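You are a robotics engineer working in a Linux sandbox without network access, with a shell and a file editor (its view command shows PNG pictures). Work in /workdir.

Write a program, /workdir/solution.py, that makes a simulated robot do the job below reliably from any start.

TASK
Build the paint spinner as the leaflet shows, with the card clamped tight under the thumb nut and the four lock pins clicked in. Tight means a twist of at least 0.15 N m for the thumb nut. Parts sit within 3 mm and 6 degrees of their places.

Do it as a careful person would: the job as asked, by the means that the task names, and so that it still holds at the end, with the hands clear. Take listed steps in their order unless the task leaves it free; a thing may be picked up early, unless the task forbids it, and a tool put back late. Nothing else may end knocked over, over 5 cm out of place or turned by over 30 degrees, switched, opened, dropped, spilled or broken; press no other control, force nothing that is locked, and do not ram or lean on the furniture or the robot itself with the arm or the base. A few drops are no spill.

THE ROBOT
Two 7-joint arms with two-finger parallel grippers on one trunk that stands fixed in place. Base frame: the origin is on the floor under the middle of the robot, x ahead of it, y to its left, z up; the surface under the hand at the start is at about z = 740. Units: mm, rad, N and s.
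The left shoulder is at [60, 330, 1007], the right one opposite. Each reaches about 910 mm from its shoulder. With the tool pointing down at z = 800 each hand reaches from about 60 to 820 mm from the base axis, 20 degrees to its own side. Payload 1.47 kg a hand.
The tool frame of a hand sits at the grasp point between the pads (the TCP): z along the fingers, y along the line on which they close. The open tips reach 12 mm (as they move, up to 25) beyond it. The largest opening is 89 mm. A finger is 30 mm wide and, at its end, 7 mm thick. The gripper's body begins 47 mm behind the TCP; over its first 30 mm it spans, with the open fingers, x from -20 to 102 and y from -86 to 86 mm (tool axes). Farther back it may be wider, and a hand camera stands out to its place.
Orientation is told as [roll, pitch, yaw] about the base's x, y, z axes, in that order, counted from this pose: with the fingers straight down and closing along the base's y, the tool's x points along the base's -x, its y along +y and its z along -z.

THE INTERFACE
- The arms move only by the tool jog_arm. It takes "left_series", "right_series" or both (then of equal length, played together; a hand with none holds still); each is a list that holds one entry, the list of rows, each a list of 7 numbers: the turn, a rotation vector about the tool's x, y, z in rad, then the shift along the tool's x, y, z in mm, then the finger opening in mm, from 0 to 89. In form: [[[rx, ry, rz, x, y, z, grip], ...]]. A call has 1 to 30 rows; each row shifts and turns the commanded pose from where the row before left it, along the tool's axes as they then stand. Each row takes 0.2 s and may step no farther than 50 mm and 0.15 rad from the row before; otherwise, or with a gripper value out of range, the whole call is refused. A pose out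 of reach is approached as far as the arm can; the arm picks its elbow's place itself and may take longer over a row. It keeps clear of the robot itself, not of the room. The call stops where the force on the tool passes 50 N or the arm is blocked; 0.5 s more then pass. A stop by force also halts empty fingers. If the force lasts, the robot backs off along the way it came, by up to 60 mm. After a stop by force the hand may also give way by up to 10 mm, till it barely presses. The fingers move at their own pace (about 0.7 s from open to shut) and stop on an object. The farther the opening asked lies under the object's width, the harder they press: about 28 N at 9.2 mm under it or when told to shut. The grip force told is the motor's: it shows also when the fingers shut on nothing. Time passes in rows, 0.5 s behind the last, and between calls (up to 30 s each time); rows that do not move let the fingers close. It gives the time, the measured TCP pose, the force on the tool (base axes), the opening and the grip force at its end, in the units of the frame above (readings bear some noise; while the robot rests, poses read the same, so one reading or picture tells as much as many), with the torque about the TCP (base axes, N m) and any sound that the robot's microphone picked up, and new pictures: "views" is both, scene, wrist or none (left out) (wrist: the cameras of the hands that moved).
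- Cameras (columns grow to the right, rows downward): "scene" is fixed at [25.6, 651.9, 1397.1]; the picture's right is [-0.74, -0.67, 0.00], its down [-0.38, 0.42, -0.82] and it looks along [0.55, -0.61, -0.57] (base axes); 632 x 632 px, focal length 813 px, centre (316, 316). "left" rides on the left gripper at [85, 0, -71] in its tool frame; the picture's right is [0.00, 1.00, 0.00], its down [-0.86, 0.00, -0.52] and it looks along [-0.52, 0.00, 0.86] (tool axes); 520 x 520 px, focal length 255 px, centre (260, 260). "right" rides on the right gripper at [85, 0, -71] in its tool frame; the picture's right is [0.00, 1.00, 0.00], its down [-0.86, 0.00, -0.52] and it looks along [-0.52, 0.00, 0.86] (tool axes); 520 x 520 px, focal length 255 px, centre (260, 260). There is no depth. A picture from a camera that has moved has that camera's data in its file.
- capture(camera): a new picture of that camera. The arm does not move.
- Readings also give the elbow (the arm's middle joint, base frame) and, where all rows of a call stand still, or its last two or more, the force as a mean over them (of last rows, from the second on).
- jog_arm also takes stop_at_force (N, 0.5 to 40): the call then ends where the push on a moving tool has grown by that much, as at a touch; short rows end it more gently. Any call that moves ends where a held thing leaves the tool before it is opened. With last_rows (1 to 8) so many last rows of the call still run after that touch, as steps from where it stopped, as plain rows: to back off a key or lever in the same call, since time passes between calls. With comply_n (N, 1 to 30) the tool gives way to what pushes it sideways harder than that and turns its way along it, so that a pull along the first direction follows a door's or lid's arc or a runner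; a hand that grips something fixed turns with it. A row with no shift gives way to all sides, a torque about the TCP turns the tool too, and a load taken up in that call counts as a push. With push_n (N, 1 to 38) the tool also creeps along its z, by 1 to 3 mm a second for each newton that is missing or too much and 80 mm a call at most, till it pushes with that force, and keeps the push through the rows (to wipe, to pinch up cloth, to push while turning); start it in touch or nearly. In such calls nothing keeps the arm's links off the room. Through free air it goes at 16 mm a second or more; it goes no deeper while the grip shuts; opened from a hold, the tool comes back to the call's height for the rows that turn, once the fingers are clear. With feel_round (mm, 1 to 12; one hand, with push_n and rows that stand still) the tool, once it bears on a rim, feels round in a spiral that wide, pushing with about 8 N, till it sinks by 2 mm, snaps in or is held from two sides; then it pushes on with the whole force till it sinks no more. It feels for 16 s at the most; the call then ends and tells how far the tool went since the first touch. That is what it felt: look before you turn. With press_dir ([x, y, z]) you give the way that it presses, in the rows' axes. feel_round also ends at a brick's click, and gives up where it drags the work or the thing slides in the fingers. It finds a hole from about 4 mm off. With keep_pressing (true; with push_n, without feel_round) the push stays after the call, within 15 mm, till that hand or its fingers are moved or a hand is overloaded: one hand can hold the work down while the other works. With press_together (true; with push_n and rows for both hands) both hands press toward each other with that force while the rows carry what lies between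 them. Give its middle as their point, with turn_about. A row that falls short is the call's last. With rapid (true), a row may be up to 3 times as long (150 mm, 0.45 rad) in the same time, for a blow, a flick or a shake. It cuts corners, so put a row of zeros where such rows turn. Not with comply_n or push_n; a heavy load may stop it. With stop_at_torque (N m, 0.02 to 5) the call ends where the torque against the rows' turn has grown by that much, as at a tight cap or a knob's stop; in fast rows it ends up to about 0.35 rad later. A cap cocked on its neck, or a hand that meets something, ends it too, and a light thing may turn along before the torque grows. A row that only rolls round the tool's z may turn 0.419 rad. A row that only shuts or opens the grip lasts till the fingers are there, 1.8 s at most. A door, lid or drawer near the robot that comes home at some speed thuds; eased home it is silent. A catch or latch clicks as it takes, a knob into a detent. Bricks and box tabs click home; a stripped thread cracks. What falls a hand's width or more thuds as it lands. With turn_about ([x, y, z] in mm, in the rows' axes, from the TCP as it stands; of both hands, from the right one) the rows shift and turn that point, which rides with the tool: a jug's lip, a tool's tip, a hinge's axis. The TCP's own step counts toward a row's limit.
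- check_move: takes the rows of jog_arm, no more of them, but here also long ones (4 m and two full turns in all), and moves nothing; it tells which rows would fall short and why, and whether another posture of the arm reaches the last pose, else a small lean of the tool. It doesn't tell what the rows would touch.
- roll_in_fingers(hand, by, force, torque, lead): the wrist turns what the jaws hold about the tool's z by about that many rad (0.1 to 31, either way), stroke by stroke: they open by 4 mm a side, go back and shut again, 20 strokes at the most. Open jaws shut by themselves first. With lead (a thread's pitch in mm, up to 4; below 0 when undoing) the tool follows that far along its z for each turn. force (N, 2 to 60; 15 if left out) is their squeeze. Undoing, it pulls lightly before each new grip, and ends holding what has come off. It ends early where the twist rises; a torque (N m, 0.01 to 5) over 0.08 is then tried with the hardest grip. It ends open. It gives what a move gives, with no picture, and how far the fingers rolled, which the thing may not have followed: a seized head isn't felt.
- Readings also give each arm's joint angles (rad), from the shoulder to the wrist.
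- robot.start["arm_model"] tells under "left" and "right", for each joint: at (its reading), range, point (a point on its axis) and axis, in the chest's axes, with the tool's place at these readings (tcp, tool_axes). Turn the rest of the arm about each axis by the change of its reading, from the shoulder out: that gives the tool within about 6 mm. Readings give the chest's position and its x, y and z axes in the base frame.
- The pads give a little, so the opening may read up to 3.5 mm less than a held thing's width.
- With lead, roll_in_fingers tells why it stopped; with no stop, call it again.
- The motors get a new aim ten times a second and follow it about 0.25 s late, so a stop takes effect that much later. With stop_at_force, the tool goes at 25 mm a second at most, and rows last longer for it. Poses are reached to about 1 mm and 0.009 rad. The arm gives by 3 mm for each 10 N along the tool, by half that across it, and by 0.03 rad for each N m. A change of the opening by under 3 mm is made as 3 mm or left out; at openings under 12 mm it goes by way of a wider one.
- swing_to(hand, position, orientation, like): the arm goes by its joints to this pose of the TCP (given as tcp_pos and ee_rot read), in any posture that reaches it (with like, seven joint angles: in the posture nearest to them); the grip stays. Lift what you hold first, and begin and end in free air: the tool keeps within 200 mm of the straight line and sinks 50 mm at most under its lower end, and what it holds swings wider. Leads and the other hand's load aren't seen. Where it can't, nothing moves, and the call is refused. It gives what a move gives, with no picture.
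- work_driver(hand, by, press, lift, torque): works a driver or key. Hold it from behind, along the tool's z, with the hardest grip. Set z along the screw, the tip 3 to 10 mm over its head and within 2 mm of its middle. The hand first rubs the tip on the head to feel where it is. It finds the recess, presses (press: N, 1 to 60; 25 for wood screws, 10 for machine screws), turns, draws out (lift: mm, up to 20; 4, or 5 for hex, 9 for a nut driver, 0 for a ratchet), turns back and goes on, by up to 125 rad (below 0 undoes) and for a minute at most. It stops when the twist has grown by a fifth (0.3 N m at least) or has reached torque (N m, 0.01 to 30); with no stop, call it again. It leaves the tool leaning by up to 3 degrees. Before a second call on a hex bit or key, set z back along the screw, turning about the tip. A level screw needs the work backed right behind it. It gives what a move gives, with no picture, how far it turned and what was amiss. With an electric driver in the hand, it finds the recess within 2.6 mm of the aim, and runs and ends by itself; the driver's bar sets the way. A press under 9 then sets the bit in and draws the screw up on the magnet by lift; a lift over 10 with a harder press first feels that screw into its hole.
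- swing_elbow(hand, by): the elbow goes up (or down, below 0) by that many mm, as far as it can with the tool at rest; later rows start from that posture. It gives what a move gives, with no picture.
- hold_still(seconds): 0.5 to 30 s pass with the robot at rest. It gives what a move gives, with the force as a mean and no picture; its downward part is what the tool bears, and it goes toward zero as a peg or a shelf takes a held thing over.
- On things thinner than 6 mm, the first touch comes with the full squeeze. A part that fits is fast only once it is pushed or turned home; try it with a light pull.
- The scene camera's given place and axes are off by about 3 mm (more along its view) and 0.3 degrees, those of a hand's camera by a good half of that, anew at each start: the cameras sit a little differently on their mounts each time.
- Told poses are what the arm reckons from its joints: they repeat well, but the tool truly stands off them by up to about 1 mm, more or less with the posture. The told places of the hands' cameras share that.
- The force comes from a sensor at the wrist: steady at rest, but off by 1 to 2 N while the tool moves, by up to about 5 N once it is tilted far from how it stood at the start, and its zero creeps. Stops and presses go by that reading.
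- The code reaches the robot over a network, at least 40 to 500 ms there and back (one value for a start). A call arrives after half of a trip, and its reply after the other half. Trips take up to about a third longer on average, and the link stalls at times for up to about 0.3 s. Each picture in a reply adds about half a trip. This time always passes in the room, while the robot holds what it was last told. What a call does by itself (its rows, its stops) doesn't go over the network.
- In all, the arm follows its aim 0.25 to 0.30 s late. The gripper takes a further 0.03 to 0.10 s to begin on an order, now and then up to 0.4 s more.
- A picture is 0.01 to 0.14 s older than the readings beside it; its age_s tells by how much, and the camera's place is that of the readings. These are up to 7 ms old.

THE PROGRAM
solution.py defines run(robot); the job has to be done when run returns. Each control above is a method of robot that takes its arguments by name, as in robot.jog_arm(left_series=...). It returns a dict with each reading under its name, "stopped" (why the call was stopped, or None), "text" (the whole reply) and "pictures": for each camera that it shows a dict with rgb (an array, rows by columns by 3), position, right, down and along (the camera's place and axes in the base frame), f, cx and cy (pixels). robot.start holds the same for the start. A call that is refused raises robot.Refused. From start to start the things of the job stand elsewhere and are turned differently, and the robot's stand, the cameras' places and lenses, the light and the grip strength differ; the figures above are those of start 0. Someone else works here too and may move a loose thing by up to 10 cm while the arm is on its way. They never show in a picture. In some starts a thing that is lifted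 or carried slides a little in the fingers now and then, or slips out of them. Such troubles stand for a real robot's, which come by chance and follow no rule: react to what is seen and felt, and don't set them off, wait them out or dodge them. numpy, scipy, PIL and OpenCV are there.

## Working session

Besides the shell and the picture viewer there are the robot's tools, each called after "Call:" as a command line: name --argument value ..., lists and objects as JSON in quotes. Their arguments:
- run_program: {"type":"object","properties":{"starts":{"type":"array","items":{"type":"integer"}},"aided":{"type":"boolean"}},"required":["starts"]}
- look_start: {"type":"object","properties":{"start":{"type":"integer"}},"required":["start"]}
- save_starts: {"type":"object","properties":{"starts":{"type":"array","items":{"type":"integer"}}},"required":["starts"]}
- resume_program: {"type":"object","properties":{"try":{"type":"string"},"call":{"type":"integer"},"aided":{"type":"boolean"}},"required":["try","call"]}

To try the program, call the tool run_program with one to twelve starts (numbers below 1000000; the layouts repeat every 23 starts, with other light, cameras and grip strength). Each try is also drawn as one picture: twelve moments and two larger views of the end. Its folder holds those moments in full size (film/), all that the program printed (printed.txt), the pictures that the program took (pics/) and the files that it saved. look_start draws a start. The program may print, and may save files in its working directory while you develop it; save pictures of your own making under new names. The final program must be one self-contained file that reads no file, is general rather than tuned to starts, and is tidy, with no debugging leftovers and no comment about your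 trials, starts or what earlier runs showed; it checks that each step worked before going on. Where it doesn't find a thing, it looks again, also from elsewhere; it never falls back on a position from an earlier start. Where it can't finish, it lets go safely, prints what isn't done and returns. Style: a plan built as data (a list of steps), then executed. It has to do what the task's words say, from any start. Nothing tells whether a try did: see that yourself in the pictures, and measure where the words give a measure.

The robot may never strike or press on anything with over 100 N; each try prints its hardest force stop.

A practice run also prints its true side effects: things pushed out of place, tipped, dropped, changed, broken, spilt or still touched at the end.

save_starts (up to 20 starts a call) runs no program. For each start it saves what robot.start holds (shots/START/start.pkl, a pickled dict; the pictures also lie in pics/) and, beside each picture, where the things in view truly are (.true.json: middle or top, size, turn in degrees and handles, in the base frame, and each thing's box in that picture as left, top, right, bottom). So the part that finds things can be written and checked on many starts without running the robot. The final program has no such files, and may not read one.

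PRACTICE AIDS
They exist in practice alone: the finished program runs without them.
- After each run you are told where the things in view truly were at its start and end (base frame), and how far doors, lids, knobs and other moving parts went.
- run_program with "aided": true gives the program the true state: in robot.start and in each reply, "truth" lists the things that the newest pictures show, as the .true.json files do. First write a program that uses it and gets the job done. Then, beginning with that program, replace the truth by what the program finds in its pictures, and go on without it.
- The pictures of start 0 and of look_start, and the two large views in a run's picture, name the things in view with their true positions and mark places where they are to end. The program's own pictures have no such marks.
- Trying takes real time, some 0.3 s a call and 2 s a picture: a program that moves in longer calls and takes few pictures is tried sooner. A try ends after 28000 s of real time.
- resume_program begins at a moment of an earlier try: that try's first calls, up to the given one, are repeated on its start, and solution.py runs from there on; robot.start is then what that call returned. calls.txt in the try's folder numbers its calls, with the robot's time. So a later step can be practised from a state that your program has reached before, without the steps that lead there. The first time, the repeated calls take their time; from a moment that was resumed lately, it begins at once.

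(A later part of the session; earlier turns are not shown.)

Call:
run_program --starts '[62,63,64,65,66,67,68,69,70,71,72,73]' --aided true

```text
start 62: the program ran to its end; ended at 1040 s after 680 calls; force stops 0; side effects: none; picture: runs/049_start62/film.png
truly, at the start (base frame, mm): spinner base middle [691.0, 154.0, 768.0], turned -97.0 degrees; drip tub middle [771.0, 402.0, 755.0], turned -68.0 degrees; thrust bearing middle [601.0, 512.0, 745.0], turned 148.0 degrees; spinner platter middle [510.0, 282.0, 765.0], turned -96.0 degrees; spin card middle [490.0, -67.0, 759.0], turned -79.0 degrees; splash collar middle [686.0, -32.0, 759.0], turned 125.0 degrees; thumb nut middle [517.0, -217.0, 747.0], turned 60.0 degrees; lock pin middle [576.0, 173.0, 747.0], turned -84.0 degrees; lock pin middle [436.0, 119.0, 747.0], turned 45.0 degrees; lock pin middle [515.0, 446.0, 747.0], turned 131.0 degrees; lock pin middle [604.0, -247.0, 747.0], turned -57.0 degrees; platter rest middle [508.0, 256.0, 749.0], turned -126.0 degrees; card rest middle [490.0, -67.0, 749.0], turned -79.0 degrees; pin holder middle [505.0, 100.0, 748.0], turned -90.0 degrees
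truly, at the end (base frame, mm): spinner base middle [627.0, -1.0, 768.0], turned -91.0 degrees; drip tub middle [626.0, 0.0, 777.0], turned -91.0 degrees; spinner platter middle [626.0, -1.0, 801.0], turned -137.0 degrees; spin card middle [627.0, 0.0, 802.0], turned -73.0 degrees; splash collar middle [626.0, 0.0, 806.0], turned 179.0 degrees; thumb nut middle [626.0, -1.0, 810.0], turned 47.0 degrees; lock pin middle [568.0, -56.0, 797.0], turned -32.0 degrees; lock pin middle [570.0, 58.0, 797.0], turned 26.0 degrees; lock pin middle [682.0, -59.0, 797.0], turned 47.0 degrees; lock pin middle [685.0, 56.0, 797.0], turned -55.0 degrees; pin holder middle [505.0, 100.0, 748.0], turned -90.0 degrees; card rest middle [489.0, -70.0, 749.0], turned -80.0 degrees; platter rest middle [508.0, 256.0, 749.0], turned -126.0 degrees
[101] bearing on the spindle: the left hand was stopped: stopped in row 8 (left hand): the held thing left
[680] The paint spinner is built.
calls 680 time 1040.0

start 63: the program ran to its end; ended at 550 s after 341 calls; force stops 0; side effects: none; picture: runs/049_start63/film.png
truly, at the start (base frame, mm): spinner base middle [716.0, 47.0, 768.0], turned -19.0 degrees; drip tub middle [730.0, 346.0, 755.0], turned -2.0 degrees; thrust bearing middle [609.0, 458.0, 745.0], turned 162.0 degrees; spinner platter middle [565.0, 337.0, 757.0], turned 81.0 degrees; spin card middle [551.0, -66.0, 759.0], turned -101.0 degrees; splash collar middle [834.0, -149.0, 759.0], turned -156.0 degrees; thumb nut middle [670.0, -190.0, 747.0], turned -177.0 degrees; lock pin middle [658.0, 162.0, 747.0], turned -175.0 degrees; lock pin middle [594.0, -229.0, 747.0], turned -23.0 degrees; lock pin middle [653.0, 241.0, 747.0], turned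 94.0 degrees; lock pin middle [575.0, 207.0, 747.0], turned 42.0 degrees; card rest middle [551.0, -66.0, 749.0], turned -101.0 degrees; platter rest middle [555.0, 275.0, 749.0], turned -90.0 degrees; pin holder middle [555.0, 100.0, 748.0], turned -90.0 degrees
truly, at the end (base frame, mm): spinner base middle [506.0, -210.0, 768.0], turned -90.0 degrees; drip tub middle [505.0, -210.0, 777.0], turned 1.0 degrees; thrust bearing middle [552.0, 97.0, 761.0], turned 145.0 degrees; spinner platter middle [725.0, 329.0, 757.0], turned 79.0 degrees; spin card middle [551.0, -66.0, 759.0], turned -101.0 degrees; splash collar middle [834.0, -149.0, 759.0], turned -156.0 degrees; thumb nut middle [670.0, -190.0, 747.0], turned -177.0 degrees; lock pin middle [658.0, 162.0, 747.0], turned -175.0 degrees; lock pin middle [677.0, -344.0, 747.0], turned 90.0 degrees; lock pin middle [653.0, 241.0, 747.0], turned 94.0 degrees; lock pin middle [575.0, 207.0, 747.0], turned 42.0 degrees; pin holder middle [555.0, 100.0, 748.0], turned -90.0 degrees; card rest middle [551.0, -66.0, 749.0], turned -101.0 degrees; platter rest middle [555.0, 275.0, 749.0], turned -90.0 degrees
[119] bearing on the spindle: the left hand was stopped: stopped in row 16 (left hand): the held thing lef
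[144] bearing on the spindle: the platter slipped out of the fingers
[217] bearing on the spindle: the bearing is not to be seen
[231] bearing on the spindle: the bearing does not lie flat
[241] bearing on the spindle: the bearing on edge is not where it was
[315] bearing on the spindle: the bearing is not to be seen
[329] bearing on the spindle: the bearing does not lie flat
[338] bearing on the spindle: the bearing on edge is not where it was
[341] Not done: bearing on the spindle; platter on the bearing; card on the stud; thumb nut on the stud; t
calls 341 time 549.9

start 64: the program ran to its end; ended at 1146 s after 763 calls; force stops 0; side effects: none; picture: runs/049_start64/film.png
truly, at the start (base frame, mm): spinner base middle [760.0, 75.0, 768.0], turned 121.0 degrees; drip tub middle [707.0, 362.0, 755.0], turned 120.0 degrees; thrust bearing middle [500.0, 432.0, 745.0], turned -173.0 degrees; spinner platter middle [531.0, 334.0, 757.0], turned -156.0 degrees; spin card middle [555.0, -125.0, 759.0], turned -90.0 degrees; splash collar middle [758.0, -175.0, 759.0], turned 180.0 degrees; thumb nut middle [463.0, -177.0, 747.0], turned -38.0 degrees; lock pin middle [595.0, -218.0, 747.0], turned -163.0 degrees; lock pin middle [471.0, -74.0, 747.0], turned -34.0 degrees; lock pin middle [699.0, -43.0, 747.0], turned -154.0 degrees; lock pin middle [615.0, 36.0, 747.0], turned 166.0 degrees; platter rest middle [555.0, 225.0, 749.0], turned -90.0 degrees; card rest middle [555.0, -125.0, 749.0], turned -90.0 degrees; pin holder middle [555.0, 50.0, 748.0], turned -90.0 degrees
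truly, at the end (base frame, mm): spinner base middle [639.0, 0.0, 768.0], turned 90.0 degrees; drip tub middle [639.0, 0.0, 777.0], turned 90.0 degrees; spinner platter middle [639.0, 0.0, 801.0], turned 144.0 degrees; spin card middle [640.0, 1.0, 802.0], turned -114.0 degrees; splash collar middle [639.0, 0.0, 806.0], turned 180.0 degrees; thumb nut middle [639.0, 0.0, 810.0], turned -70.0 degrees; lock pin middle [582.0, 58.0, 797.0], turned 18.0 degrees; lock pin middle [582.0, -57.0, 797.0], turned -28.0 degrees; lock pin middle [696.0, 57.0, 797.0], turned -91.0 degrees; lock pin middle [696.0, -57.0, 797.0], turned 30.0 degrees; card rest middle [554.0, -128.0, 749.0], turned -92.0 degrees; platter rest middle [555.0, 225.0, 749.0], turned -90.0 degrees; pin holder middle [555.0, 50.0, 748.0], turned -90.0 degrees
[763] The paint spinner is built.
calls 763 time 1145.8

start 65: the program ran to its end; ended at 1125 s after 743 calls; force stops 0; side effects: none; picture: runs/049_start65/film.png
truly, at the start (base frame, mm): spinner base middle [733.0, 91.0, 768.0], turned 103.0 degrees; drip tub middle [766.0, 319.0, 755.0], turned -54.0 degrees; thrust bearing middle [863.0, 130.0, 745.0], turned 129.0 degrees; spinner platter middle [571.0, 192.0, 758.0], turned 2.0 degrees; spin card middle [692.0, -110.0, 759.0], turned -93.0 degrees; splash collar middle [845.0, -158.0, 759.0], turned -103.0 degrees; thumb nut middle [582.0, -319.0, 747.0], turned 100.0 degrees; lock pin middle [557.0, 301.0, 747.0], turned 49.0 degrees; lock pin middle [593.0, -94.0, 747.0], turned -121.0 degrees; lock pin middle [701.0, -292.0, 747.0], turned -13.0 degrees; lock pin middle [550.0, -218.0, 747.0], turned 167.0 degrees
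truly, at the end (base frame, mm): spinner base middle [547.0, -78.0, 768.0], turned 89.0 degrees; drip tub middle [547.0, -78.0, 777.0], turned -91.0 degrees; spinner platter middle [547.0, -78.0, 801.0], turned -56.0 degrees; spin card middle [548.0, -77.0, 802.0], turned -104.0 degrees; splash collar middle [547.0, -78.0, 806.0], turned -1.0 degrees; thumb nut middle [547.0, -78.0, 810.0], turned 80.0 degrees; lock pin middle [603.0, -136.0, 797.0], turned 45.0 degrees; lock pin middle [605.0, -22.0, 797.0], turned -28.0 degrees; lock pin middle [491.0, -20.0, 797.0], turned 27.0 degrees; lock pin middle [489.0, -134.0, 797.0], turned -13.0 degrees; platter rest middle [605.0, 224.0, 749.0], turned -87.0 degrees; pin holder middle [605.0, 50.0, 748.0], turned -90.0 degrees; card rest middle [691.0, -113.0, 749.0], turned -94.0 degrees
[742] The paint spinner is built.
calls 742 time 1124.8

start 66: the program ran to its end; ended at 1299 s after 822 calls; force stops 0; side effects: none; picture: runs/049_start66/film.png
truly, at the start (base frame, mm): spinner base middle [704.0, 15.0, 768.0], turned 105.0 degrees; drip tub middle [690.0, 347.0, 755.0], turned -84.0 degrees; thrust bearing middle [489.0, 37.0, 745.0], turned -167.0 degrees; spinner platter middle [506.0, 154.0, 757.0], turned 68.0 degrees; spin card middle [601.0, -161.0, 759.0], turned -98.0 degrees; splash collar middle [771.0, -277.0, 759.0], turned 35.0 degrees; thumb nut middle [737.0, -131.0, 747.0], turned 1.0 degrees; lock pin middle [474.0, 261.0, 747.0], turned 172.0 degrees; lock pin middle [548.0, -317.0, 747.0], turned 6.0 degrees; lock pin middle [802.0, -103.0, 747.0], turned -141.0 degrees; lock pin middle [482.0, -246.0, 747.0], turned 29.0 degrees; platter rest middle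 [557.0, 176.0, 749.0], turned -90.0 degrees; pin holder middle [555.0, 0.0, 748.0], turned -90.0 degrees; card rest middle [601.0, -161.0, 749.0], turned -98.0 degrees
truly, at the end (base frame, mm): spinner base middle [640.0, 0.0, 768.0], turned 89.0 degrees; drip tub middle [640.0, 0.0, 777.0], turned -90.0 degrees; spinner platter middle [640.0, 0.0, 801.0], turned 58.0 degrees; spin card middle [640.0, 1.0, 802.0], turned -106.0 degrees; splash collar middle [640.0, 0.0, 806.0], turned 90.0 degrees; thumb nut middle [640.0, 0.0, 810.0], turned -14.0 degrees; lock pin middle [697.0, -58.0, 797.0], turned 51.0 degrees; lock pin middle [583.0, 58.0, 798.0], turned 29.0 degrees; lock pin middle [583.0, -57.0, 797.0], turned -42.0 degrees; lock pin middle [698.0, 57.0, 797.0], turned -51.0 degrees; platter rest middle [557.0, 176.0, 749.0], turned -90.0 degrees; card rest middle [600.0, -165.0, 749.0], turned -96.0 degrees; pin holder middle [555.0, 0.0, 748.0], turned -90.0 degrees
[479] far left lug: the pin has not clicked in
[582] far right lug: the pin has not clicked in
[615] far right lug: the pin has not clicked in
[822] The paint spinner is built.
calls 822 time 1298.7

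start 67: the program ran to its end; ended at 406 s after 307 calls; force stops 0; side effects: none; picture: runs/049_start67/film.png
truly, at the start (base frame, mm): spinner base middle [611.0, -34.0, 768.0], turned -67.0 degrees; drip tub middle [647.0, 173.0, 755.0], turned 169.0 degrees; thrust bearing middle [600.0, 335.0, 745.0], turned -98.0 degrees; spinner platter middle [434.0, 236.0, 757.0], turned 98.0 degrees; spin card middle [455.0, -211.0, 759.0], turned -115.0 degrees; splash collar middle [651.0, -329.0, 759.0], turned -17.0 degrees; thumb nut middle [375.0, -320.0, 747.0], turned 13.0 degrees; lock pin middle [358.0, -120.0, 747.0], turned 83.0 degrees; lock pin middle [422.0, 58.0, 747.0], turned 54.0 degrees; lock pin middle [412.0, -434.0, 747.0], turned -28.0 degrees; lock pin middle [468.0, -306.0, 747.0], turned -26.0 degrees; platter rest middle [455.0, 125.0, 749.0], turned -90.0 degrees; card rest middle [455.0, -211.0, 749.0], turned -115.0 degrees; pin holder middle [455.0, -50.0, 748.0], turned -90.0 degrees
truly, at the end (base frame, mm): spinner base middle [537.0, -2.0, 774.0], turned -89.0 degrees; drip tub middle [483.0, 442.0, 755.0], turned 179.0 degrees; thrust bearing middle [600.0, 335.0, 745.0], turned -98.0 degrees; spinner platter middle [434.0, 236.0, 757.0], turned 98.0 degrees; spin card middle [455.0, -211.0, 759.0], turned -115.0 degrees; splash collar middle [651.0, -329.0, 759.0], turned -17.0 degrees; thumb nut middle [375.0, -320.0, 747.0], turned 13.0 degrees; lock pin middle [358.0, -120.0, 747.0], turned 83.0 degrees; lock pin middle [422.0, 58.0, 747.0], turned 54.0 degrees; lock pin middle [412.0, -434.0, 747.0], turned -28.0 degrees; lock pin middle [468.0, -306.0, 747.0], turned -26.0 degrees; platter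 rest middle [455.0, 125.0, 749.0], turned -90.0 degrees; card rest middle [455.0, -211.0, 749.0], turned -115.0 degrees; pin holder middle [455.0, -51.0, 748.0], turned -90.0 degrees
[67] drip tub on the boss: the spinner is not to be seen
[88] drip tub on the boss: the spinner is not to be seen
[110] drip tub on the boss: the spinner is not to be seen
[133] drip tub on the boss: the spinner is not to be seen
[239] drip tub on the boss: the tub does not go in
[274] drip tub on the boss: the tub does not sit right
[285] drip tub on the boss: the spinner is not to be seen
[303] drip tub on the boss: the tub slipped out of the fingers
[304] the left hand was stopped: stopped in row 1 (left hand): the held thing left the tool; the commanded
[307] Not done: drip tub on the boss; bearing on the spindle; platter on the bearing; card on the stud; th
calls 307 time 406.0

start 68: the program ran to its end; ended at 429 s after 248 calls; force stops 0; side effects: none; picture: runs/049_start68/film.png
truly, at the start (base frame, mm): spinner base middle [662.0, -3.0, 768.0], turned 97.0 degrees; drip tub middle [687.0, 225.0, 755.0], turned -2.0 degrees; thrust bearing middle [763.0, 351.0, 745.0], turned 63.0 degrees; spinner platter middle [500.0, 426.0, 757.0], turned -167.0 degrees; spin card middle [465.0, -90.0, 759.0], turned -89.0 degrees; splash collar middle [750.0, -204.0, 759.0], turned 61.0 degrees; thumb nut middle [569.0, -212.0, 747.0], turned -67.0 degrees; lock pin middle [789.0, 4.0, 747.0], turned -47.0 degrees; lock pin middle [430.0, 108.0, 747.0], turned -173.0 degrees; lock pin middle [429.0, -7.0, 747.0], turned -39.0 degrees; lock pin middle [496.0, -223.0, 747.0], turned 172.0 degrees; platter rest middle [505.0, 225.0, 749.0], turned -90.0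 degrees; pin holder middle [505.0, 50.0, 748.0], turned -90.0 degrees; card rest middle [465.0, -90.0, 749.0], turned -89.0 degrees
truly, at the end (base frame, mm): spinner base middle [591.0, -1.0, 768.0], turned 89.0 degrees; drip tub middle [591.0, -1.0, 777.0], turned -2.0 degrees; spinner platter middle [591.0, -1.0, 801.0], turned 146.0 degrees; spin card middle [465.0, -90.0, 759.0], turned -89.0 degrees; splash collar middle [750.0, -204.0, 759.0], turned 61.0 degrees; thumb nut middle [569.0, -212.0, 747.0], turned -67.0 degrees; lock pin middle [789.0, 4.0, 747.0], turned -47.0 degrees; lock pin middle [430.0, 108.0, 747.0], turned -173.0 degrees; lock pin middle [429.0, -7.0, 747.0], turned -39.0 degrees; lock pin middle [496.0, -223.0, 747.0], turned 172.0 degrees; card rest middle [465.0, -90.0, 749.0], turned -89.0 degrees; platter rest middle [505.0, 225.0, 749.0], turned -90.0 degrees; pin holder middle [505.0, 50.0, 748.0], turned -90.0 degrees
[81] bearing on the spindle: the bearing is not where it was
[143] card on the stud: the card is not where it was
[159] card on the stud: the card is not where it was
[172] card on the stud: the card is not where it was
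[185] card on the stud: the card is not where it was
[200] card on the stud: the card is not where it was
[214] card on the stud: the card is not where it was
[230] card on the stud: the card is not where it was
[243] card on the stud: the card is not where it was
[248] Not done: card on the stud; thumb nut on the stud; tighten the thumb nut; splash collar on the tub; 
calls 248 time 429.3

start 69: the program ran to its end; ended at 1072 s after 712 calls; force stops 0; side effects: none; picture: runs/049_start69/film.png
truly, at the start (base frame, mm): spinner base middle [703.0, -13.0, 768.0], turned -8.0 degrees; drip tub middle [736.0, 238.0, 755.0], turned -9.0 degrees; thrust bearing middle [594.0, -88.0, 745.0], turned -36.0 degrees; spinner platter middle [525.0, 309.0, 757.0], turned 142.0 degrees; spin card middle [536.0, -204.0, 759.0], turned -71.0 degrees; splash collar middle [743.0, -207.0, 759.0], turned -75.0 degrees; thumb nut middle [425.0, -183.0, 747.0], turned -18.0 degrees; lock pin middle [597.0, -41.0, 747.0], turned 59.0 degrees; lock pin middle [804.0, 14.0, 747.0], turned -4.0 degrees; lock pin middle [611.0, -310.0, 747.0], turned 108.0 degrees; lock pin middle [499.0, 202.0, 747.0], turned -105.0 degrees; platter rest middle [505.0, 125.0, 749.0], turned -90.0 degrees; card rest middle [536.0, -204.0, 749.0], turned -71.0 degrees; pin holder middle [505.0, -50.0, 748.0], turned -90.0 degrees
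truly, at the end (base frame, mm): spinner base middle [594.0, 79.0, 768.0], turned 0.0 degrees; drip tub middle [594.0, 79.0, 777.0], turned -89.0 degrees; spinner platter middle [594.0, 80.0, 801.0], turned 89.0 degrees; spin card middle [593.0, 79.0, 802.0], turned -90.0 degrees; splash collar middle [595.0, 79.0, 806.0], turned 1.0 degrees; thumb nut middle [594.0, 80.0, 810.0], turned -44.0 degrees; lock pin middle [536.0, 136.0, 797.0], turned 42.0 degrees; lock pin middle [538.0, 21.0, 797.0], turned -43.0 degrees; lock pin middle [650.0, 138.0, 797.0], turned -43.0 degrees; lock pin middle [652.0, 23.0, 798.0], turned 47.0 degrees; platter rest middle [505.0, 125.0, 749.0], turned -90.0 degrees; card rest middle [535.0, -207.0, 749.0], turned -72.0 degrees; pin holder middle [505.0, -50.0, 748.0], turned -90.0 degrees
[712] The paint spinner is built.
calls 712 time 1072.4

start 70: the program ran to its end; ended at 1316 s after 784 calls; force stops 0; side effects: none; picture: runs/049_start70/film.png
truly, at the start (base frame, mm): spinner base middle [663.0, -125.0, 768.0], turned -176.0 degrees; drip tub middle [706.0, 91.0, 755.0], turned 66.0 degrees; thrust bearing middle [562.0, -41.0, 745.0], turned -128.0 degrees; spinner platter middle [507.0, 226.0, 757.0], turned -31.0 degrees; spin card middle [511.0, -272.0, 759.0], turned -86.0 degrees; splash collar middle [726.0, -357.0, 759.0], turned -179.0 degrees; thumb nut middle [417.0, -256.0, 747.0], turned -31.0 degrees; lock pin middle [702.0, -28.0, 747.0], turned -72.0 degrees; lock pin middle [487.0, 9.0, 747.0], turned -47.0 degrees; lock pin middle [606.0, -473.0, 747.0], turned 133.0 degrees; lock pin middle [573.0, -414.0, 747.0], turned 152.0 degrees; card rest middle [511.0, -272.0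, 749.0], turned -86.0 degrees; platter rest middle [505.0, 75.0, 749.0], turned -90.0 degrees; pin holder middle [505.0, -100.0, 748.0], turned -90.0 degrees
truly, at the end (base frame, mm): spinner base middle [590.0, -49.0, 768.0], turned 180.0 degrees; drip tub middle [590.0, -49.0, 777.0], turned -1.0 degrees; spinner platter middle [589.0, -49.0, 801.0], turned -75.0 degrees; spin card middle [590.0, -49.0, 802.0], turned -84.0 degrees; splash collar middle [590.0, -49.0, 806.0], turned 179.0 degrees; thumb nut middle [589.0, -49.0, 810.0], turned -65.0 degrees; lock pin middle [531.0, -106.0, 797.0], turned -108.0 degrees; lock pin middle [533.0, 9.0, 797.0], turned -6.0 degrees; lock pin middle [648.0, 7.0, 797.0], turned -46.0 degrees; lock pin middle [646.0, -107.0, 797.0], turned 28.0 degrees; pin holder middle [505.0, -100.0, 748.0], turned -90.0 degrees; platter rest middle [505.0, 75.0, 749.0], turned -90.0 degrees; card rest middle [511.0, -272.0, 749.0], turned -88.0 degrees
[578] near left lug: the pin is not where it was
[784] The paint spinner is built.
calls 784 time 1315.6

start 71: the program ran to its end; ended at 1003 s after 653 calls; force stops 0; side effects: none; picture: runs/049_start71/film.png
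truly, at the start (base frame, mm): spinner base middle [683.0, -37.0, 768.0], turned 179.0 degrees; drip tub middle [650.0, 194.0, 755.0], turned 92.0 degrees; thrust bearing middle [451.0, -145.0, 745.0], turned 70.0 degrees; spinner platter middle [457.0, 126.0, 758.0], turned -112.0 degrees; spin card middle [494.0, -241.0, 759.0], turned -87.0 degrees; splash collar middle [576.0, -412.0, 759.0], turned -48.0 degrees; thumb nut middle [664.0, -144.0, 747.0], turned 18.0 degrees; lock pin middle [457.0, 295.0, 747.0], turned 97.0 degrees; lock pin middle [591.0, -152.0, 747.0], turned -16.0 degrees; lock pin middle [419.0, -99.0, 747.0], turned 8.0 degrees; lock pin middle [615.0, -213.0, 747.0], turned 2.0 degrees; platter rest middle [505.0, 125.0, 749.0], turned -90.0 degrees; card rest middle [494.0, -241.0, 749.0], turned -87.0 degrees; pin holder middle [505.0, -50.0, 748.0], turned -90.0 degrees
truly, at the end (base frame, mm): spinner base middle [589.0, 1.0, 768.0], turned 180.0 degrees; drip tub middle [590.0, 1.0, 777.0], turned 90.0 degrees; spinner platter middle [589.0, 1.0, 801.0], turned -118.0 degrees; spin card middle [590.0, 1.0, 802.0], turned -63.0 degrees; splash collar middle [590.0, 1.0, 806.0], turned 0.0 degrees; thumb nut middle [589.0, 1.0, 810.0], turned -8.0 degrees; lock pin middle [647.0, -56.0, 797.0], turned 45.0 degrees; lock pin middle [647.0, 58.0, 797.0], turned -47.0 degrees; lock pin middle [532.0, 58.0, 797.0], turned 29.0 degrees; lock pin middle [532.0, -57.0, 797.0], turned -43.0 degrees; platter rest middle [505.0, 125.0, 749.0], turned -90.0 degrees; card rest middle [494.0, -241.0, 749.0], turned -88.0 degrees; pin holder middle [505.0, -50.0, 748.0], turned -90.0 degrees
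[169] thumb nut on the stud: the nut is not where it was
[653] The paint spinner is built.
calls 653 time 1003.1

start 72: the program ran to its end; ended at 452 s after 297 calls; force stops 2, the hardest at 54 N; side effects: none; picture: runs/049_start72/film.png
truly, at the start (base frame, mm): spinner base middle [607.0, 115.0, 768.0], turned -11.0 degrees; drip tub middle [703.0, 304.0, 755.0], turned 2.0 degrees; thrust bearing middle [575.0, 447.0, 745.0], turned 50.0 degrees; spinner platter middle [499.0, 383.0, 757.0], turned 90.0 degrees; spin card middle [475.0, -138.0, 759.0], turned -118.0 degrees; splash collar middle [658.0, -141.0, 759.0], turned -32.0 degrees; thumb nut middle [526.0, -66.0, 747.0], turned -161.0 degrees; lock pin middle [383.0, 213.0, 747.0], turned 134.0 degrees; lock pin middle [368.0, -270.0, 747.0], turned 7.0 degrees; lock pin middle [708.0, 108.0, 747.0], turned -7.0 degrees; lock pin middle [393.0, 87.0, 747.0], turned -147.0 degrees; card rest middle [475.0, -138.0, 749.0], turned -118.0 degrees; platter rest middle [455.0, 225.0, 749.0], turned -90.0 degrees; pin holder middle [455.0, 50.0, 748.0], turned -90.0 degrees
truly, at the end (base frame, mm): spinner base middle [559.0, 49.0, 768.0], turned 1.0 degrees; drip tub middle [559.0, 49.0, 777.0], turned 1.0 degrees; thrust bearing middle [559.0, 48.0, 779.0], turned 5.0 degrees; spinner platter middle [556.0, -270.0, 757.0], turned 59.0 degrees; spin card middle [557.0, -271.0, 758.0], turned -134.0 degrees; splash collar middle [658.0, -141.0, 759.0], turned -32.0 degrees; thumb nut middle [564.0, -281.0, 775.0], turned 120.0 degrees; lock pin middle [383.0, 213.0, 747.0], turned 134.0 degrees; lock pin middle [368.0, -270.0, 747.0], turned 7.0 degrees; lock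 pin middle [708.0, 108.0, 747.0], turned -7.0 degrees; lock pin middle [393.0, 87.0, 747.0], turned -147.0 degrees; card rest middle [475.0, -141.0, 749.0], turned -117.0 degrees; platter rest middle [455.0, 225.0, 749.0], turned -90.0 degrees; pin holder middle [455.0, 50.0, 748.0], turned -90.0 degrees
[276] thumb nut on the stud: the nut does not go in
[282] thumb nut on the stud: the right hand can't reach its pose
[287] thumb nut on the stud: the right hand can't reach its pose
[287] thumb nut on the stud: there is no room for the nut
[287] thumb nut on the stud: there is no room for the nut
[287] thumb nut on the stud: there is no room for the nut
[287] thumb nut on the stud: there is no room for the nut
[287] thumb nut on the stud: there is no room for the nut
[287] there is no room for the nut
[297] Not done: thumb nut on the stud; tighten the thumb nut; splash collar on the tub; far left lug; far 
calls 297 time 451.5

start 73: the program ran to its end; ended at 1103 s after 725 calls; force stops 0; side effects: none; picture: runs/049_start73/film.png
truly, at the start (base frame, mm): spinner base middle [732.0, -47.0, 768.0], turned 76.0 degrees; drip tub middle [734.0, 129.0, 755.0], turned -94.0 degrees; thrust bearing middle [729.0, 290.0, 745.0], turned 140.0 degrees; spinner platter middle [687.0, 325.0, 757.0], turned -81.0 degrees; spin card middle [494.0, -178.0, 759.0], turned -69.0 degrees; splash collar middle [742.0, -245.0, 759.0], turned 169.0 degrees; thumb nut middle [525.0, -341.0, 747.0], turned -138.0 degrees; lock pin middle [481.0, 254.0, 747.0], turned 41.0 degrees; lock pin middle [616.0, -3.0, 747.0], turned -146.0 degrees; lock pin middle [618.0, 148.0, 747.0], turned -31.0 degrees; lock pin middle [602.0, -299.0, 747.0], turned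 -40.0 degrees; card rest middle [494.0, -178.0, 749.0], turned -69.0 degrees; platter rest middle [555.0, 175.0, 749.0], turned -90.0 degrees; pin holder middle [555.0, 0.0, 748.0], turned -90.0 degrees
truly, at the end (base frame, mm): spinner base middle [641.0, 1.0, 768.0], turned -179.0 degrees; drip tub middle [640.0, 1.0, 777.0], turned 1.0 degrees; spinner platter middle [641.0, 1.0, 801.0], turned -136.0 degrees; spin card middle [641.0, 2.0, 802.0], turned -62.0 degrees; splash collar middle [641.0, 2.0, 806.0], turned -179.0 degrees; thumb nut middle [641.0, 1.0, 810.0], turned -138.0 degrees; lock pin middle [699.0, -55.0, 797.0], turned 43.0 degrees; lock pin middle [697.0, 59.0, 797.0], turned -30.0 degrees; lock pin middle [584.0, -57.0, 797.0], turned -27.0 degrees; lock pin middle [582.0, 58.0, 797.0], turned 31.0 degrees; card rest middle [492.0, -181.0, 749.0], turned -70.0 degrees; platter rest middle [555.0, 175.0, 749.0], turned -90.0 degrees; pin holder middle [555.0, 0.0, 748.0], turned -90.0 degrees
[725] The paint spinner is built.
calls 725 time 1103.2
```

```bash
cd /workdir; cat dev/tt.sh; grep -n -E '^(==|!!)' runs/049_start72/trace.txt | cut -c1-150 | head -30
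```

```text
#!/bin/bash
# tt.sh RUN from-pattern to-pattern [width]
awk "/$2/,/$3/" /workdir/runs/$1/trace.txt | sed 's/T\[[^]]*\]//;s/_run_module_as_main>//;s/  */ /g' | cut -c1-${4:-150}
1:== STEP 0 look over the table (call 0)
19:== end 0 ok=True call 26 t=38 real 28
35:== STEP 1 choose a place to build (call 26)
36:== end 1 ok=True call 26 t=38 real 0
38:== STEP 2 stand the base there (call 26)
69:== end 2 ok=True call 50 t=75 real 26
70:== STEP 3 put the drip tub on the boss (call 50)
108:== end 3 ok=True call 75 t=114 real 30
109:== STEP 4 put the bearing on the spindle (call 75)
145:== end 4 ok=True call 98 t=151 real 30
146:== STEP 5 put the platter on the bearing (call 98)
182:== end 5 ok=True call 120 t=185 real 24
183:== STEP 6 put the card on the stud (call 120)
223:== end 6 ok=True call 156 t=248 real 51
224:== STEP 7 put the thumb nut on the stud (call 156)
392:!! put the thumb nut on the stud: the nut does not go in
402:!! put the thumb nut on the stud: the right hand can't reach its pose
412:!! put the thumb nut on the stud: the right hand can't reach its pose
413:!! put the thumb nut on the stud: there is no room for the nut
414:!! put the thumb nut on the stud: there is no room for the nut
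415:!! put the thumb nut on the stud: there is no room for the nut
416:!! put the thumb nut on the stud: there is no room for the nut
417:!! put the thumb nut on the stud: there is no room for the nut
418:== end 7 ok=False call 287 t=428 real 262
419:!! there is no room for the nut
429:!! Not done: put the thumb nut on the stud; tighten the thumb nut; put the splash collar on the tub; click a pin into the far left lug; click a pi
```

View /workdir/runs/049_start72/film.png

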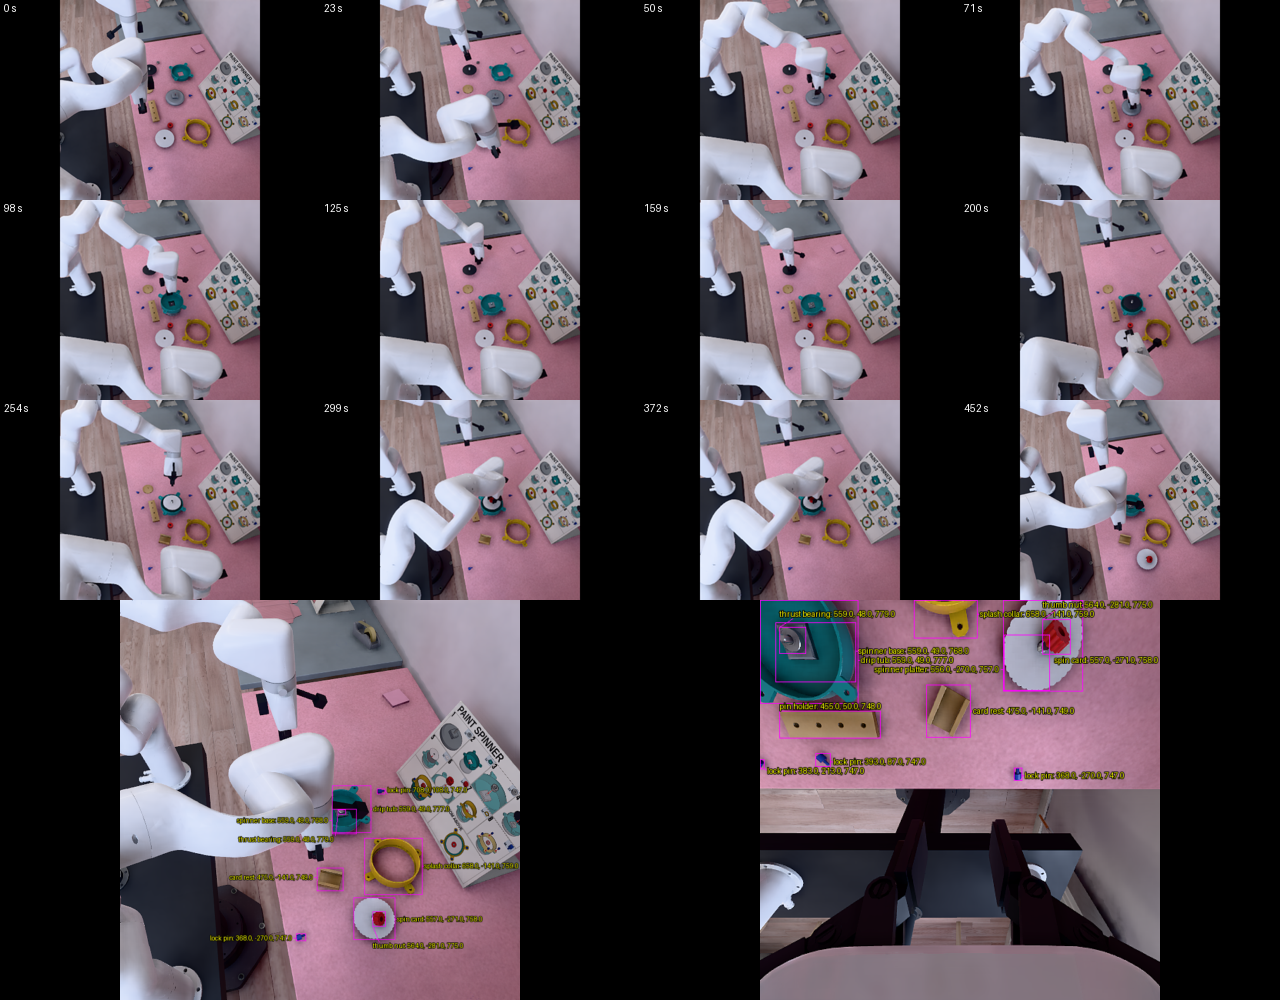

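```bash
cd /workdir; dev/tt.sh 049_start72 "STEP 7" "end 7" 170 | awk 'NR<62 || NR>160'
```

```text
== STEP 7 put the thumb nut on the stud (call 156)
 157 251s r travel>swing_over>follow p[538.1 -53. 950.6] w12.9 F[-3.3 6.3 1.2] q[-0.1 0.2 0.3 2.3 1.8 1.1 -1. ] 
 158 254s r travel>swing_over>swing p[ 500.5 -420.3 960.1] w12.9 F[0.4 0.2 0.3] q[-0.2 -0.1 0. 2.1 0. 1.1 -0.2] 
 159 256s r park>travel>follow p[ 499.4 -419.4 959.7] w12.9 F[0.4 0.1 0.4] q[-0.2 -0.1 0. 2.1 0. 1.1 -0.2] 
 160 260s l park>travel>follow p[500.1 420.1 959.6] w0.0 F[-0.1 0.2 0.5] q[ 0.1 -0.1 -0.3 2.1 -0. 1.1 -0.2] 
 161 265s r take>travel>follow p[525.3 -65.1 799.4] w42.7 F[0.1 0. 0.5] q[ 0.2 0.5 0.4 2. -0.2 0.8 -0.6] 
 look #30 call 163 right q[ 0.19 0.47 0.35 1.96 -0.23 0.76 -0.63]
 fit measure nut p[525.95 -65.78 740. ] moved [0.24 0.37 0. ] turned 0.0 tilt 0.0 q0.83 err [-0. 0.2 0.2] tilt0
 fit measure nut p[525.95 -65.78 740. ] moved [-0.53 -0.16 0. ] turned 0.0 tilt 0.0 q0.83 err [-0. 0.2 0.2] tilt0
 164 269s r seat>take_for>take p[525.7 -65.2 767.3] w42.7 F[0.4 0. 0. ] q[ 0.2 0.5 0.3 2. -0.3 0.7 -0.6] 
 165 270s r take_for>take>set_grip p[525.5 -65.1 767.2] w32.5 F[ 0.1 -0.1 0.6] q[ 0.2 0.5 0.3 2. -0.3 0.7 -0.6] 
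 look #31 call 167 right q[ 0.2 0.54 0.33 1.96 -0.26 0.69 -0.61]
 fit note_load nut p[526.04 -64.63 740. ] moved [ 0.67 0.99 -0.01] turned 0.0 tilt 0.0 q0.40 err [ 1. 1.4 -0.8] tilt0
 168 273s r take_for>take>shift p[525.5 -65.3 790. ] w32.5 F[ 0.2 -0.1 0.2] q[ 0.2 0.5 0.3 2. -0.2 0.7 -0.6] 
 169 276s r seat>travel>follow p[565.3 52.5 890.1] w32.5 F[0. 0. 0.4] q[ 0.5 0.6 0.2 1.4 -0.2 1.1 0.2] 
 look #32 call 171 right q[ 0.47 0.64 0.24 1.38 -0.15 1.14 0.21]
 fit <genexpr> nut p[566.07 52.32 865.84] moved [-0.02 0.03 2.74] turned 0.0 tilt 0.2 q0.49 err [1.1 0.3 3.1] tilt0
 fit <genexpr> nut p[566.09 52.29 856.58] moved [ 0.01 -0.02 -3.51] turned 0.0 tilt 0.2 q0.19 err [ 1.1 0.3 -6.2] tilt0
 fit <genexpr> nut p[566.07 52.32 856.53] moved [ 0. -0.01 -0.57] turned 0.0 tilt 0.2 q0.19 err [ 1.1 0.3 -6.2] tilt0
 fit <genexpr> nut p[566.07 52.32 856.63] moved [ 0.01 -0.02 2.53] turned 0.0 tilt 0.2 q0.19 err [ 1.1 0.3 -6.1] tilt0
 fit follow_spinner tub p[566.12 51.71 762. ] moved [-0.59 -0.17 0. ] turned 0.0 tilt 0.0 q0.67 err [ 0.1 -0.3 0. ] tilt0 dyaw 0.0
 172 279s r seat>travel>follow p[565.5 52.5 887.8] w32.5 F[ 0.2 -0.1 0.3] q[ 0.5 0.6 0.2 1.4 -0.2 1.1 0.2] 
 173 280s r seat p[565.2 51.7 850.9] w32.5 F[ 0. -0.2 0.3] q[ 0.5 0.7 0.2 1.4 -0.2 1.1 0.2] 
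 look #33 call 175 right q[ 0.47 0.68 0.24 1.43 -0.16 1.05 0.22]
 fit <genexpr> nut p[566.06 52.65 826.27] moved [-0.01 0.02 0.13] turned 0.0 tilt 0.2 q0.41 err [2. 0.6 2.5] tilt0
 fit <genexpr> nut p[566.06 52.64 826.21] moved [-0. 0.01 3.07] turned 0.0 tilt 0.2 q0.43 err [2. 0.6 2.5] tilt0
 fit <genexpr> nut p[566.05 52.65 816.84] moved [-0. 0.01 -3.3 ] turned 0.0 tilt 0.2 q0.19 err [ 2. 0.6 -6.9] tilt0
 fit <genexpr> nut p[566.05 52.65 816.79] moved [ 0. -0.01 -0.35] turned 0.0 tilt 0.2 q0.19 err [ 2. 0.6 -7. ] tilt0
 176 283s r seat>lower_in>settle p[565.2 50.4 845. ] w32.5 F[0.5 0. 0.4] q[ 0.5 0.7 0.2 1.4 -0.2 1.1 0.2] 
 177 284s r seat>lower_in>settle p[564.7 51.5 844.6] w32.5 F[0.1 0.1 0.4] q[ 0.5 0.7 0.2 1.4 -0.2 1. 0.2] 
 178 286s r seat>lower_in>shift p[565.6 51.3 844.1] w32.5 F[0.5 0.1 1.4] q[ 0.5 0.7 0.2 1.4 -0.2 1. 0.2] stopped in row 6 (right hand): F; 
 look #34 call 180 right q[ 0.47 0.69 0.23 1.44 -0.17 1.03 0.22]
 fit <genexpr> nut p[566.36 51.44 819.26] moved [-0.01 0.02 -0.38] turned 0.0 tilt 0.2 q0.43 err [1.3 0.4 2.5] tilt0
 fit <genexpr> nut p[566.36 51.44 819.19] moved [-0.01 0.01 2.55] turned 0.0 tilt 0.2 q0.45 err [1.3 0.4 2.4] tilt0
 fit <genexpr> nut p[566.36 51.44 819.12] moved [ 0. -0.01 5.48] turned 0.0 tilt 0.2 q0.45 err [1.3 0.4 2.4] tilt0
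 fit <genexpr> nut p[566.36 51.45 810.18] moved [ 0.01 -0.02 -0.46] turned 0.0 tilt 0.2 q0.19 err [ 1.3 0.4 -6.6] tilt0
 181 289s r seat>lower_in>shift p[565.5 51.3 848.5] w32.5 F[0. 0. 0.3] q[ 0.5 0.7 0.2 1.4 -0.2 1. 0.2] 
 182 290s r seat>lower_in>settle p[565.8 52.6 845.1] w32.5 F[0.4 0. 0.2] q[ 0.5 0.7 0.2 1.4 -0.2 1. 0.2] 
 183 290s r seat>lower_in>settle p[565.5 51.3 844.4] w32.5 F[0.4 0. 0.2] q[ 0.5 0.7 0.2 1.4 -0.2 1. 0.2] 
 184 292s r seat>lower_in>settle p[565.9 52.7 844.7] w32.5 F[ 0.1 -0.1 0.3] q[ 0.5 0.7 0.2 1.4 -0.2 1.1 0.2] 
 185 292s r seat>lower_in>settle p[565.6 51.3 845.4] w32.5 F[0.2 0. 0.3] q[ 0.5 0.7 0.2 1.4 -0.2 1. 0.2] 
 186 296s r seat>lower_in>shift p[566.1 51.2 840.1] w32.5 F[0.9 0.1 1.1] q[ 0.5 0.7 0.2 1.4 -0.2 1. 0.2] stopped in row 15 (right hand): F; 
 look #35 call 188 right q[ 0.47 0.7 0.23 1.44 -0.17 1.03 0.22]
 fit <genexpr> nut p[566.85 51.25 815.09] moved [-0.02 0.03 -0.55] turned 0.0 tilt 0.2 q0.45 err [1.8 0.2 2.3] tilt0
 fit <genexpr> nut p[566.85 51.25 815.02] moved [-0.01 0.02 2.38] turned 0.0 tilt 0.2 q0.45 err [1.8 0.2 2.3] tilt0
 fit <genexpr> nut p[566.85 51.24 814.96] moved [-0. 0. 5.32] turned 0.0 tilt 0.2 q0.45 err [1.8 0.2 2.2] tilt0
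 fit <genexpr> nut p[566.86 51.22 806.17] moved [ 0.02 -0.03 -0.47] turned 0.0 tilt 0.2 q0.19 err [ 1.8 0.2 -6.6] tilt0
 189 299s r seat>lower_in>shift p[566.1 51.2 844. ] w32.5 F[ 0.6 0.2 -0.8] q[ 0.5 0.7 0.2 1.4 -0.2 1. 0.2] 
 190 300s r seat>lower_in>settle p[565.4 50.8 844.3] w32.5 F[ 3.3 1.7 -3. ] q[ 0.5 0.7 0.2 1.5 -0.2 1. 0.2] 
 191 301s r seat>lower_in>settle p[562.9 51.2 845.3] w32.5 F[ 0. -0.1 0.2] q[ 0.5 0.7 0.2 1.4 -0.2 1.1 0.2] 
 192 302s r seat>lower_in>settle p[564.2 51. 846. ] w32.5 F[0.1 0.1 0.1] q[ 0.5 0.7 0.2 1.4 -0.2 1. 0.2] 
 193 303s r seat>lower_in>settle p[564.3 50.8 844.8] w32.5 F[ 0.5 -0.2 1. ] q[ 0.5 0.7 0.2 1.4 -0.2 1.1 0.2] 
 194 307s r seat>lower_in>shift p[565.1 51.3 843.6] w32.5 F[ 2.4 -0.4 2.7] q[ 0.5 0.7 0.2 1.4 -0.2 1. 0.2] 
 195 308s r seat>lower_in>shift p[565.3 51.3 843.5] w32.5 F[ 1.1 -0.3 1.4] q[ 0.5 0.7 0.2 1.4 -0.2 1.1 0.2] stopped in row 3 (right hand): F; 
 look #36 call 197 right q[ 0.47 0.7 0.23 1.42 -0.16 1.05 0.21]
 fit <genexpr> nut p[565.94 51.33 818.81] moved [-0.01 0.01 -0.23] turned 0.0 tilt 0.4 q0.44 err [2. 0.4 2.1] tilt0
 fit <genexpr> nut p[565.94 51.32 818.75] moved [ 0.01 -0.01 2.72] turned 0.0 tilt 0.4 q0.46 err [2. 0.3 2. ] tilt0
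 fit <genexpr> nut p[565.94 51.32 818.68] moved [ 0.01 -0.03 5.65] turned 0.0 tilt 0.4 q0.46 err [2. 0.3 1.9] tilt0
 fit <genexpr> nut p[565.93 51.35 809.75] moved [ 0.01 -0.02 -0.29] turned 0.0 tilt 0.4 q0.20 err [ 2. 0.4 -7. ] tilt0
 198 311s r seat>lower_in>shift p[565.1 51.2 847.3] w32.5 F[-0.1 -0.1 0.1] q[ 0.5 0.7 0.2 1.4 -0.2 1.1 0.2] 
 199 312s r seat>lower_in>settle p[564.6 52.1 844.8] w32.5 F[0.2 0. 0.4] q[ 0.5 0.7 0.2 1.4 -0.2 1. 0.2] 
 272 408s r seat>lower_in>shift p[561.9 49.1 844.3] w31.5 F[4.7 2. 2.1] q[ 0.5 0.7 0.2 1.5 -0.2 1. 0.2] 
 273 409s r seat>lower_in>shift p[562. 49.3 842. ] w31.5 F[5. 1.9 2.5] q[ 0.5 0.7 0.2 1.5 -0.2 1. 0.2] 
 look #46 call 275 right q[ 0.47 0.68 0.23 1.47 -0.16 1.02 0.21]
 fit <genexpr> nut p[562.57 49.22 817.14] moved [ 0. -0.01 0.2 ] turned 0.0 tilt 0.2 q0.47 err [1.6 0.2 2.4] tilt3
 fit <genexpr> nut p[562.57 49.22 817.08] moved [ 0.01 -0.02 3.14] turned 0.0 tilt 0.2 q0.47 err [1.6 0.2 2.3] tilt3
 fit <genexpr> nut p[562.64 49.1 808.01] moved [ 0.08 -0.15 -2.93] turned 0.0 tilt 0.2 q0.20 err [ 1.6 0.1 -6.7] tilt3
 fit <genexpr> nut p[562.63 49.12 807.93] moved [ 0.08 -0.14 -0.01] turned 0.0 tilt 0.2 q0.20 err [ 1.6 0.1 -6.8] tilt3
 276 412s r seat>lower_in>shift p[560.6 48.9 841.6] w31.5 F[ 4.3 1.7 -1.5] q[ 0.5 0.7 0.2 1.5 -0.2 1. 0.2] 
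!! put the thumb nut on the stud: the nut does not go in
 277 416s r set_down>travel>follow p[ 544.8 -248.4 796.4] w31.5 F[0.3 0.5 1.6] q[ 0.1 0.3 0.1 2.1 -0.1 0.7 -0.3] 
 look #47 call 279 right q[ 0.06 0.34 0.11 2.13 -0.06 0.69 -0.31]
 fit <genexpr> nut p[ 544.86 -248.88 772.42] moved [ 0.01 -0.02 0.49] turned 0.0 tilt 0.7 q0.49 err [1.9 0.2 2.7] tilt2
 fit <genexpr> nut p[ 544.86 -248.88 772.37] moved [ 0.02 -0.03 3.43] turned 0.0 tilt 0.7 q0.49 err [1.9 0.2 2.6] tilt2
 fit <genexpr> nut p[ 544.89 -248.93 763.42] moved [ 0.05 -0.09 -2.51] turned 0.0 tilt 0.7 q0.21 err [ 2. 0.1 -6.3] tilt2
 fit <genexpr> nut p[ 544.89 -248.93 763.38] moved [ 0.06 -0.1 0.44] turned 0.0 tilt 0.7 q0.21 err [ 2. 0.1 -6.4] tilt2
 280 419s r put_aside>set_down>settle p[ 552.3 -246.1 785.4] w31.1 F[-1.9 0.3 22.3] q[ 0.1 0.4 0.1 2.1 -0.1 0.6 -0.3] 
 281 420s r put_aside>set_down>settle p[ 552.3 -246.3 782.9] w31.1 F[-2.9 1.2 38.2] q[ 0.1 0.4 0.1 2.1 -0.1 0.6 -0.3] 
 282 422s r put_aside>set_down>settle p[ 552.9 -246.6 783.2] w31.1 F[-0.2 0.1 2.2] q[ 0.1 0.4 0.1 2.1 -0.1 0.6 -0.3] stops so far: 1, the hardest at 53 N | stopped in row
!! put the thumb nut on the stud: the right hand can't reach its pose
 283 424s r set_down>travel>follow p[ 547.4 -248.3 793.6] w31.1 F[ 0.1 -0.1 0.2] q[ 0.1 0.4 0.1 2.1 -0.1 0.7 -0.3] stops so far: 1, the hardest at 53 N
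 look #48 call 285 right q[ 0.05 0.35 0.12 2.14 -0.06 0.67 -0.31]
 fit <genexpr> nut p[ 548.21 -248.32 769.14] moved [0. 0. 0.] turned 0.0 tilt 0.0 q0.00 err [ 2.2 0.7 -10.6] tilt1
 fit <genexpr> nut p[ 548.2 -248.3 766.14] moved [0. 0. 0.] turned 0.0 tilt 0.0 q0.00 err [ 2.2 0.7 -13.6] tilt1
 fit <genexpr> nut p[ 548.19 -248.28 760.88] moved [-0.01 0.01 -2.26] turned 0.0 tilt 0.0 q0.09 err [ 2.2 0.7 -18.9] tilt1
 fit <genexpr> nut p[ 548.19 -248.28 760.77] moved [ 0. -0. 0.63] turned 0.0 tilt 0.0 q0.09 err [ 2.2 0.7 -19. ] tilt1
 fit check_load nut p[ 541.33 -252.01 770.43] moved [-6.88 -3.69 1.29] turned 11.0 tilt 11.0 q0.61 err [-5.9 -3.7 -9.5] tilt1
 286 427s r put_aside>set_down>settle p[ 561.1 -241.2 783.9] w30.8 F[-7.2 -2.8 27.2] q[ 0.1 0.5 0.1 1.9 -0.1 0.9 -0.2] stops so far: 1, the hardest at 53 N
 287 428s r put_aside>set_down>settle p[ 562.4 -241. 784. ] w30.8 F[-1. -0.5 4.6] q[ 0.1 0.5 0.1 1.9 -0.1 0.9 -0.2] stops so far: 2, the hardest at 54 N | stopped in row 
!! put the thumb nut on the stud: the right hand can't reach its pose
!! put the thumb nut on the stud: there is no room for the nut
!! put the thumb nut on the stud: there is no room for the nut
!! put the thumb nut on the stud: there is no room for the nut
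!! put the thumb nut on the stud: there is no room for the nut
!! put the thumb nut on the stud: there is no room for the nut
== end 7 ok=False call 287 t=428 real 262
```

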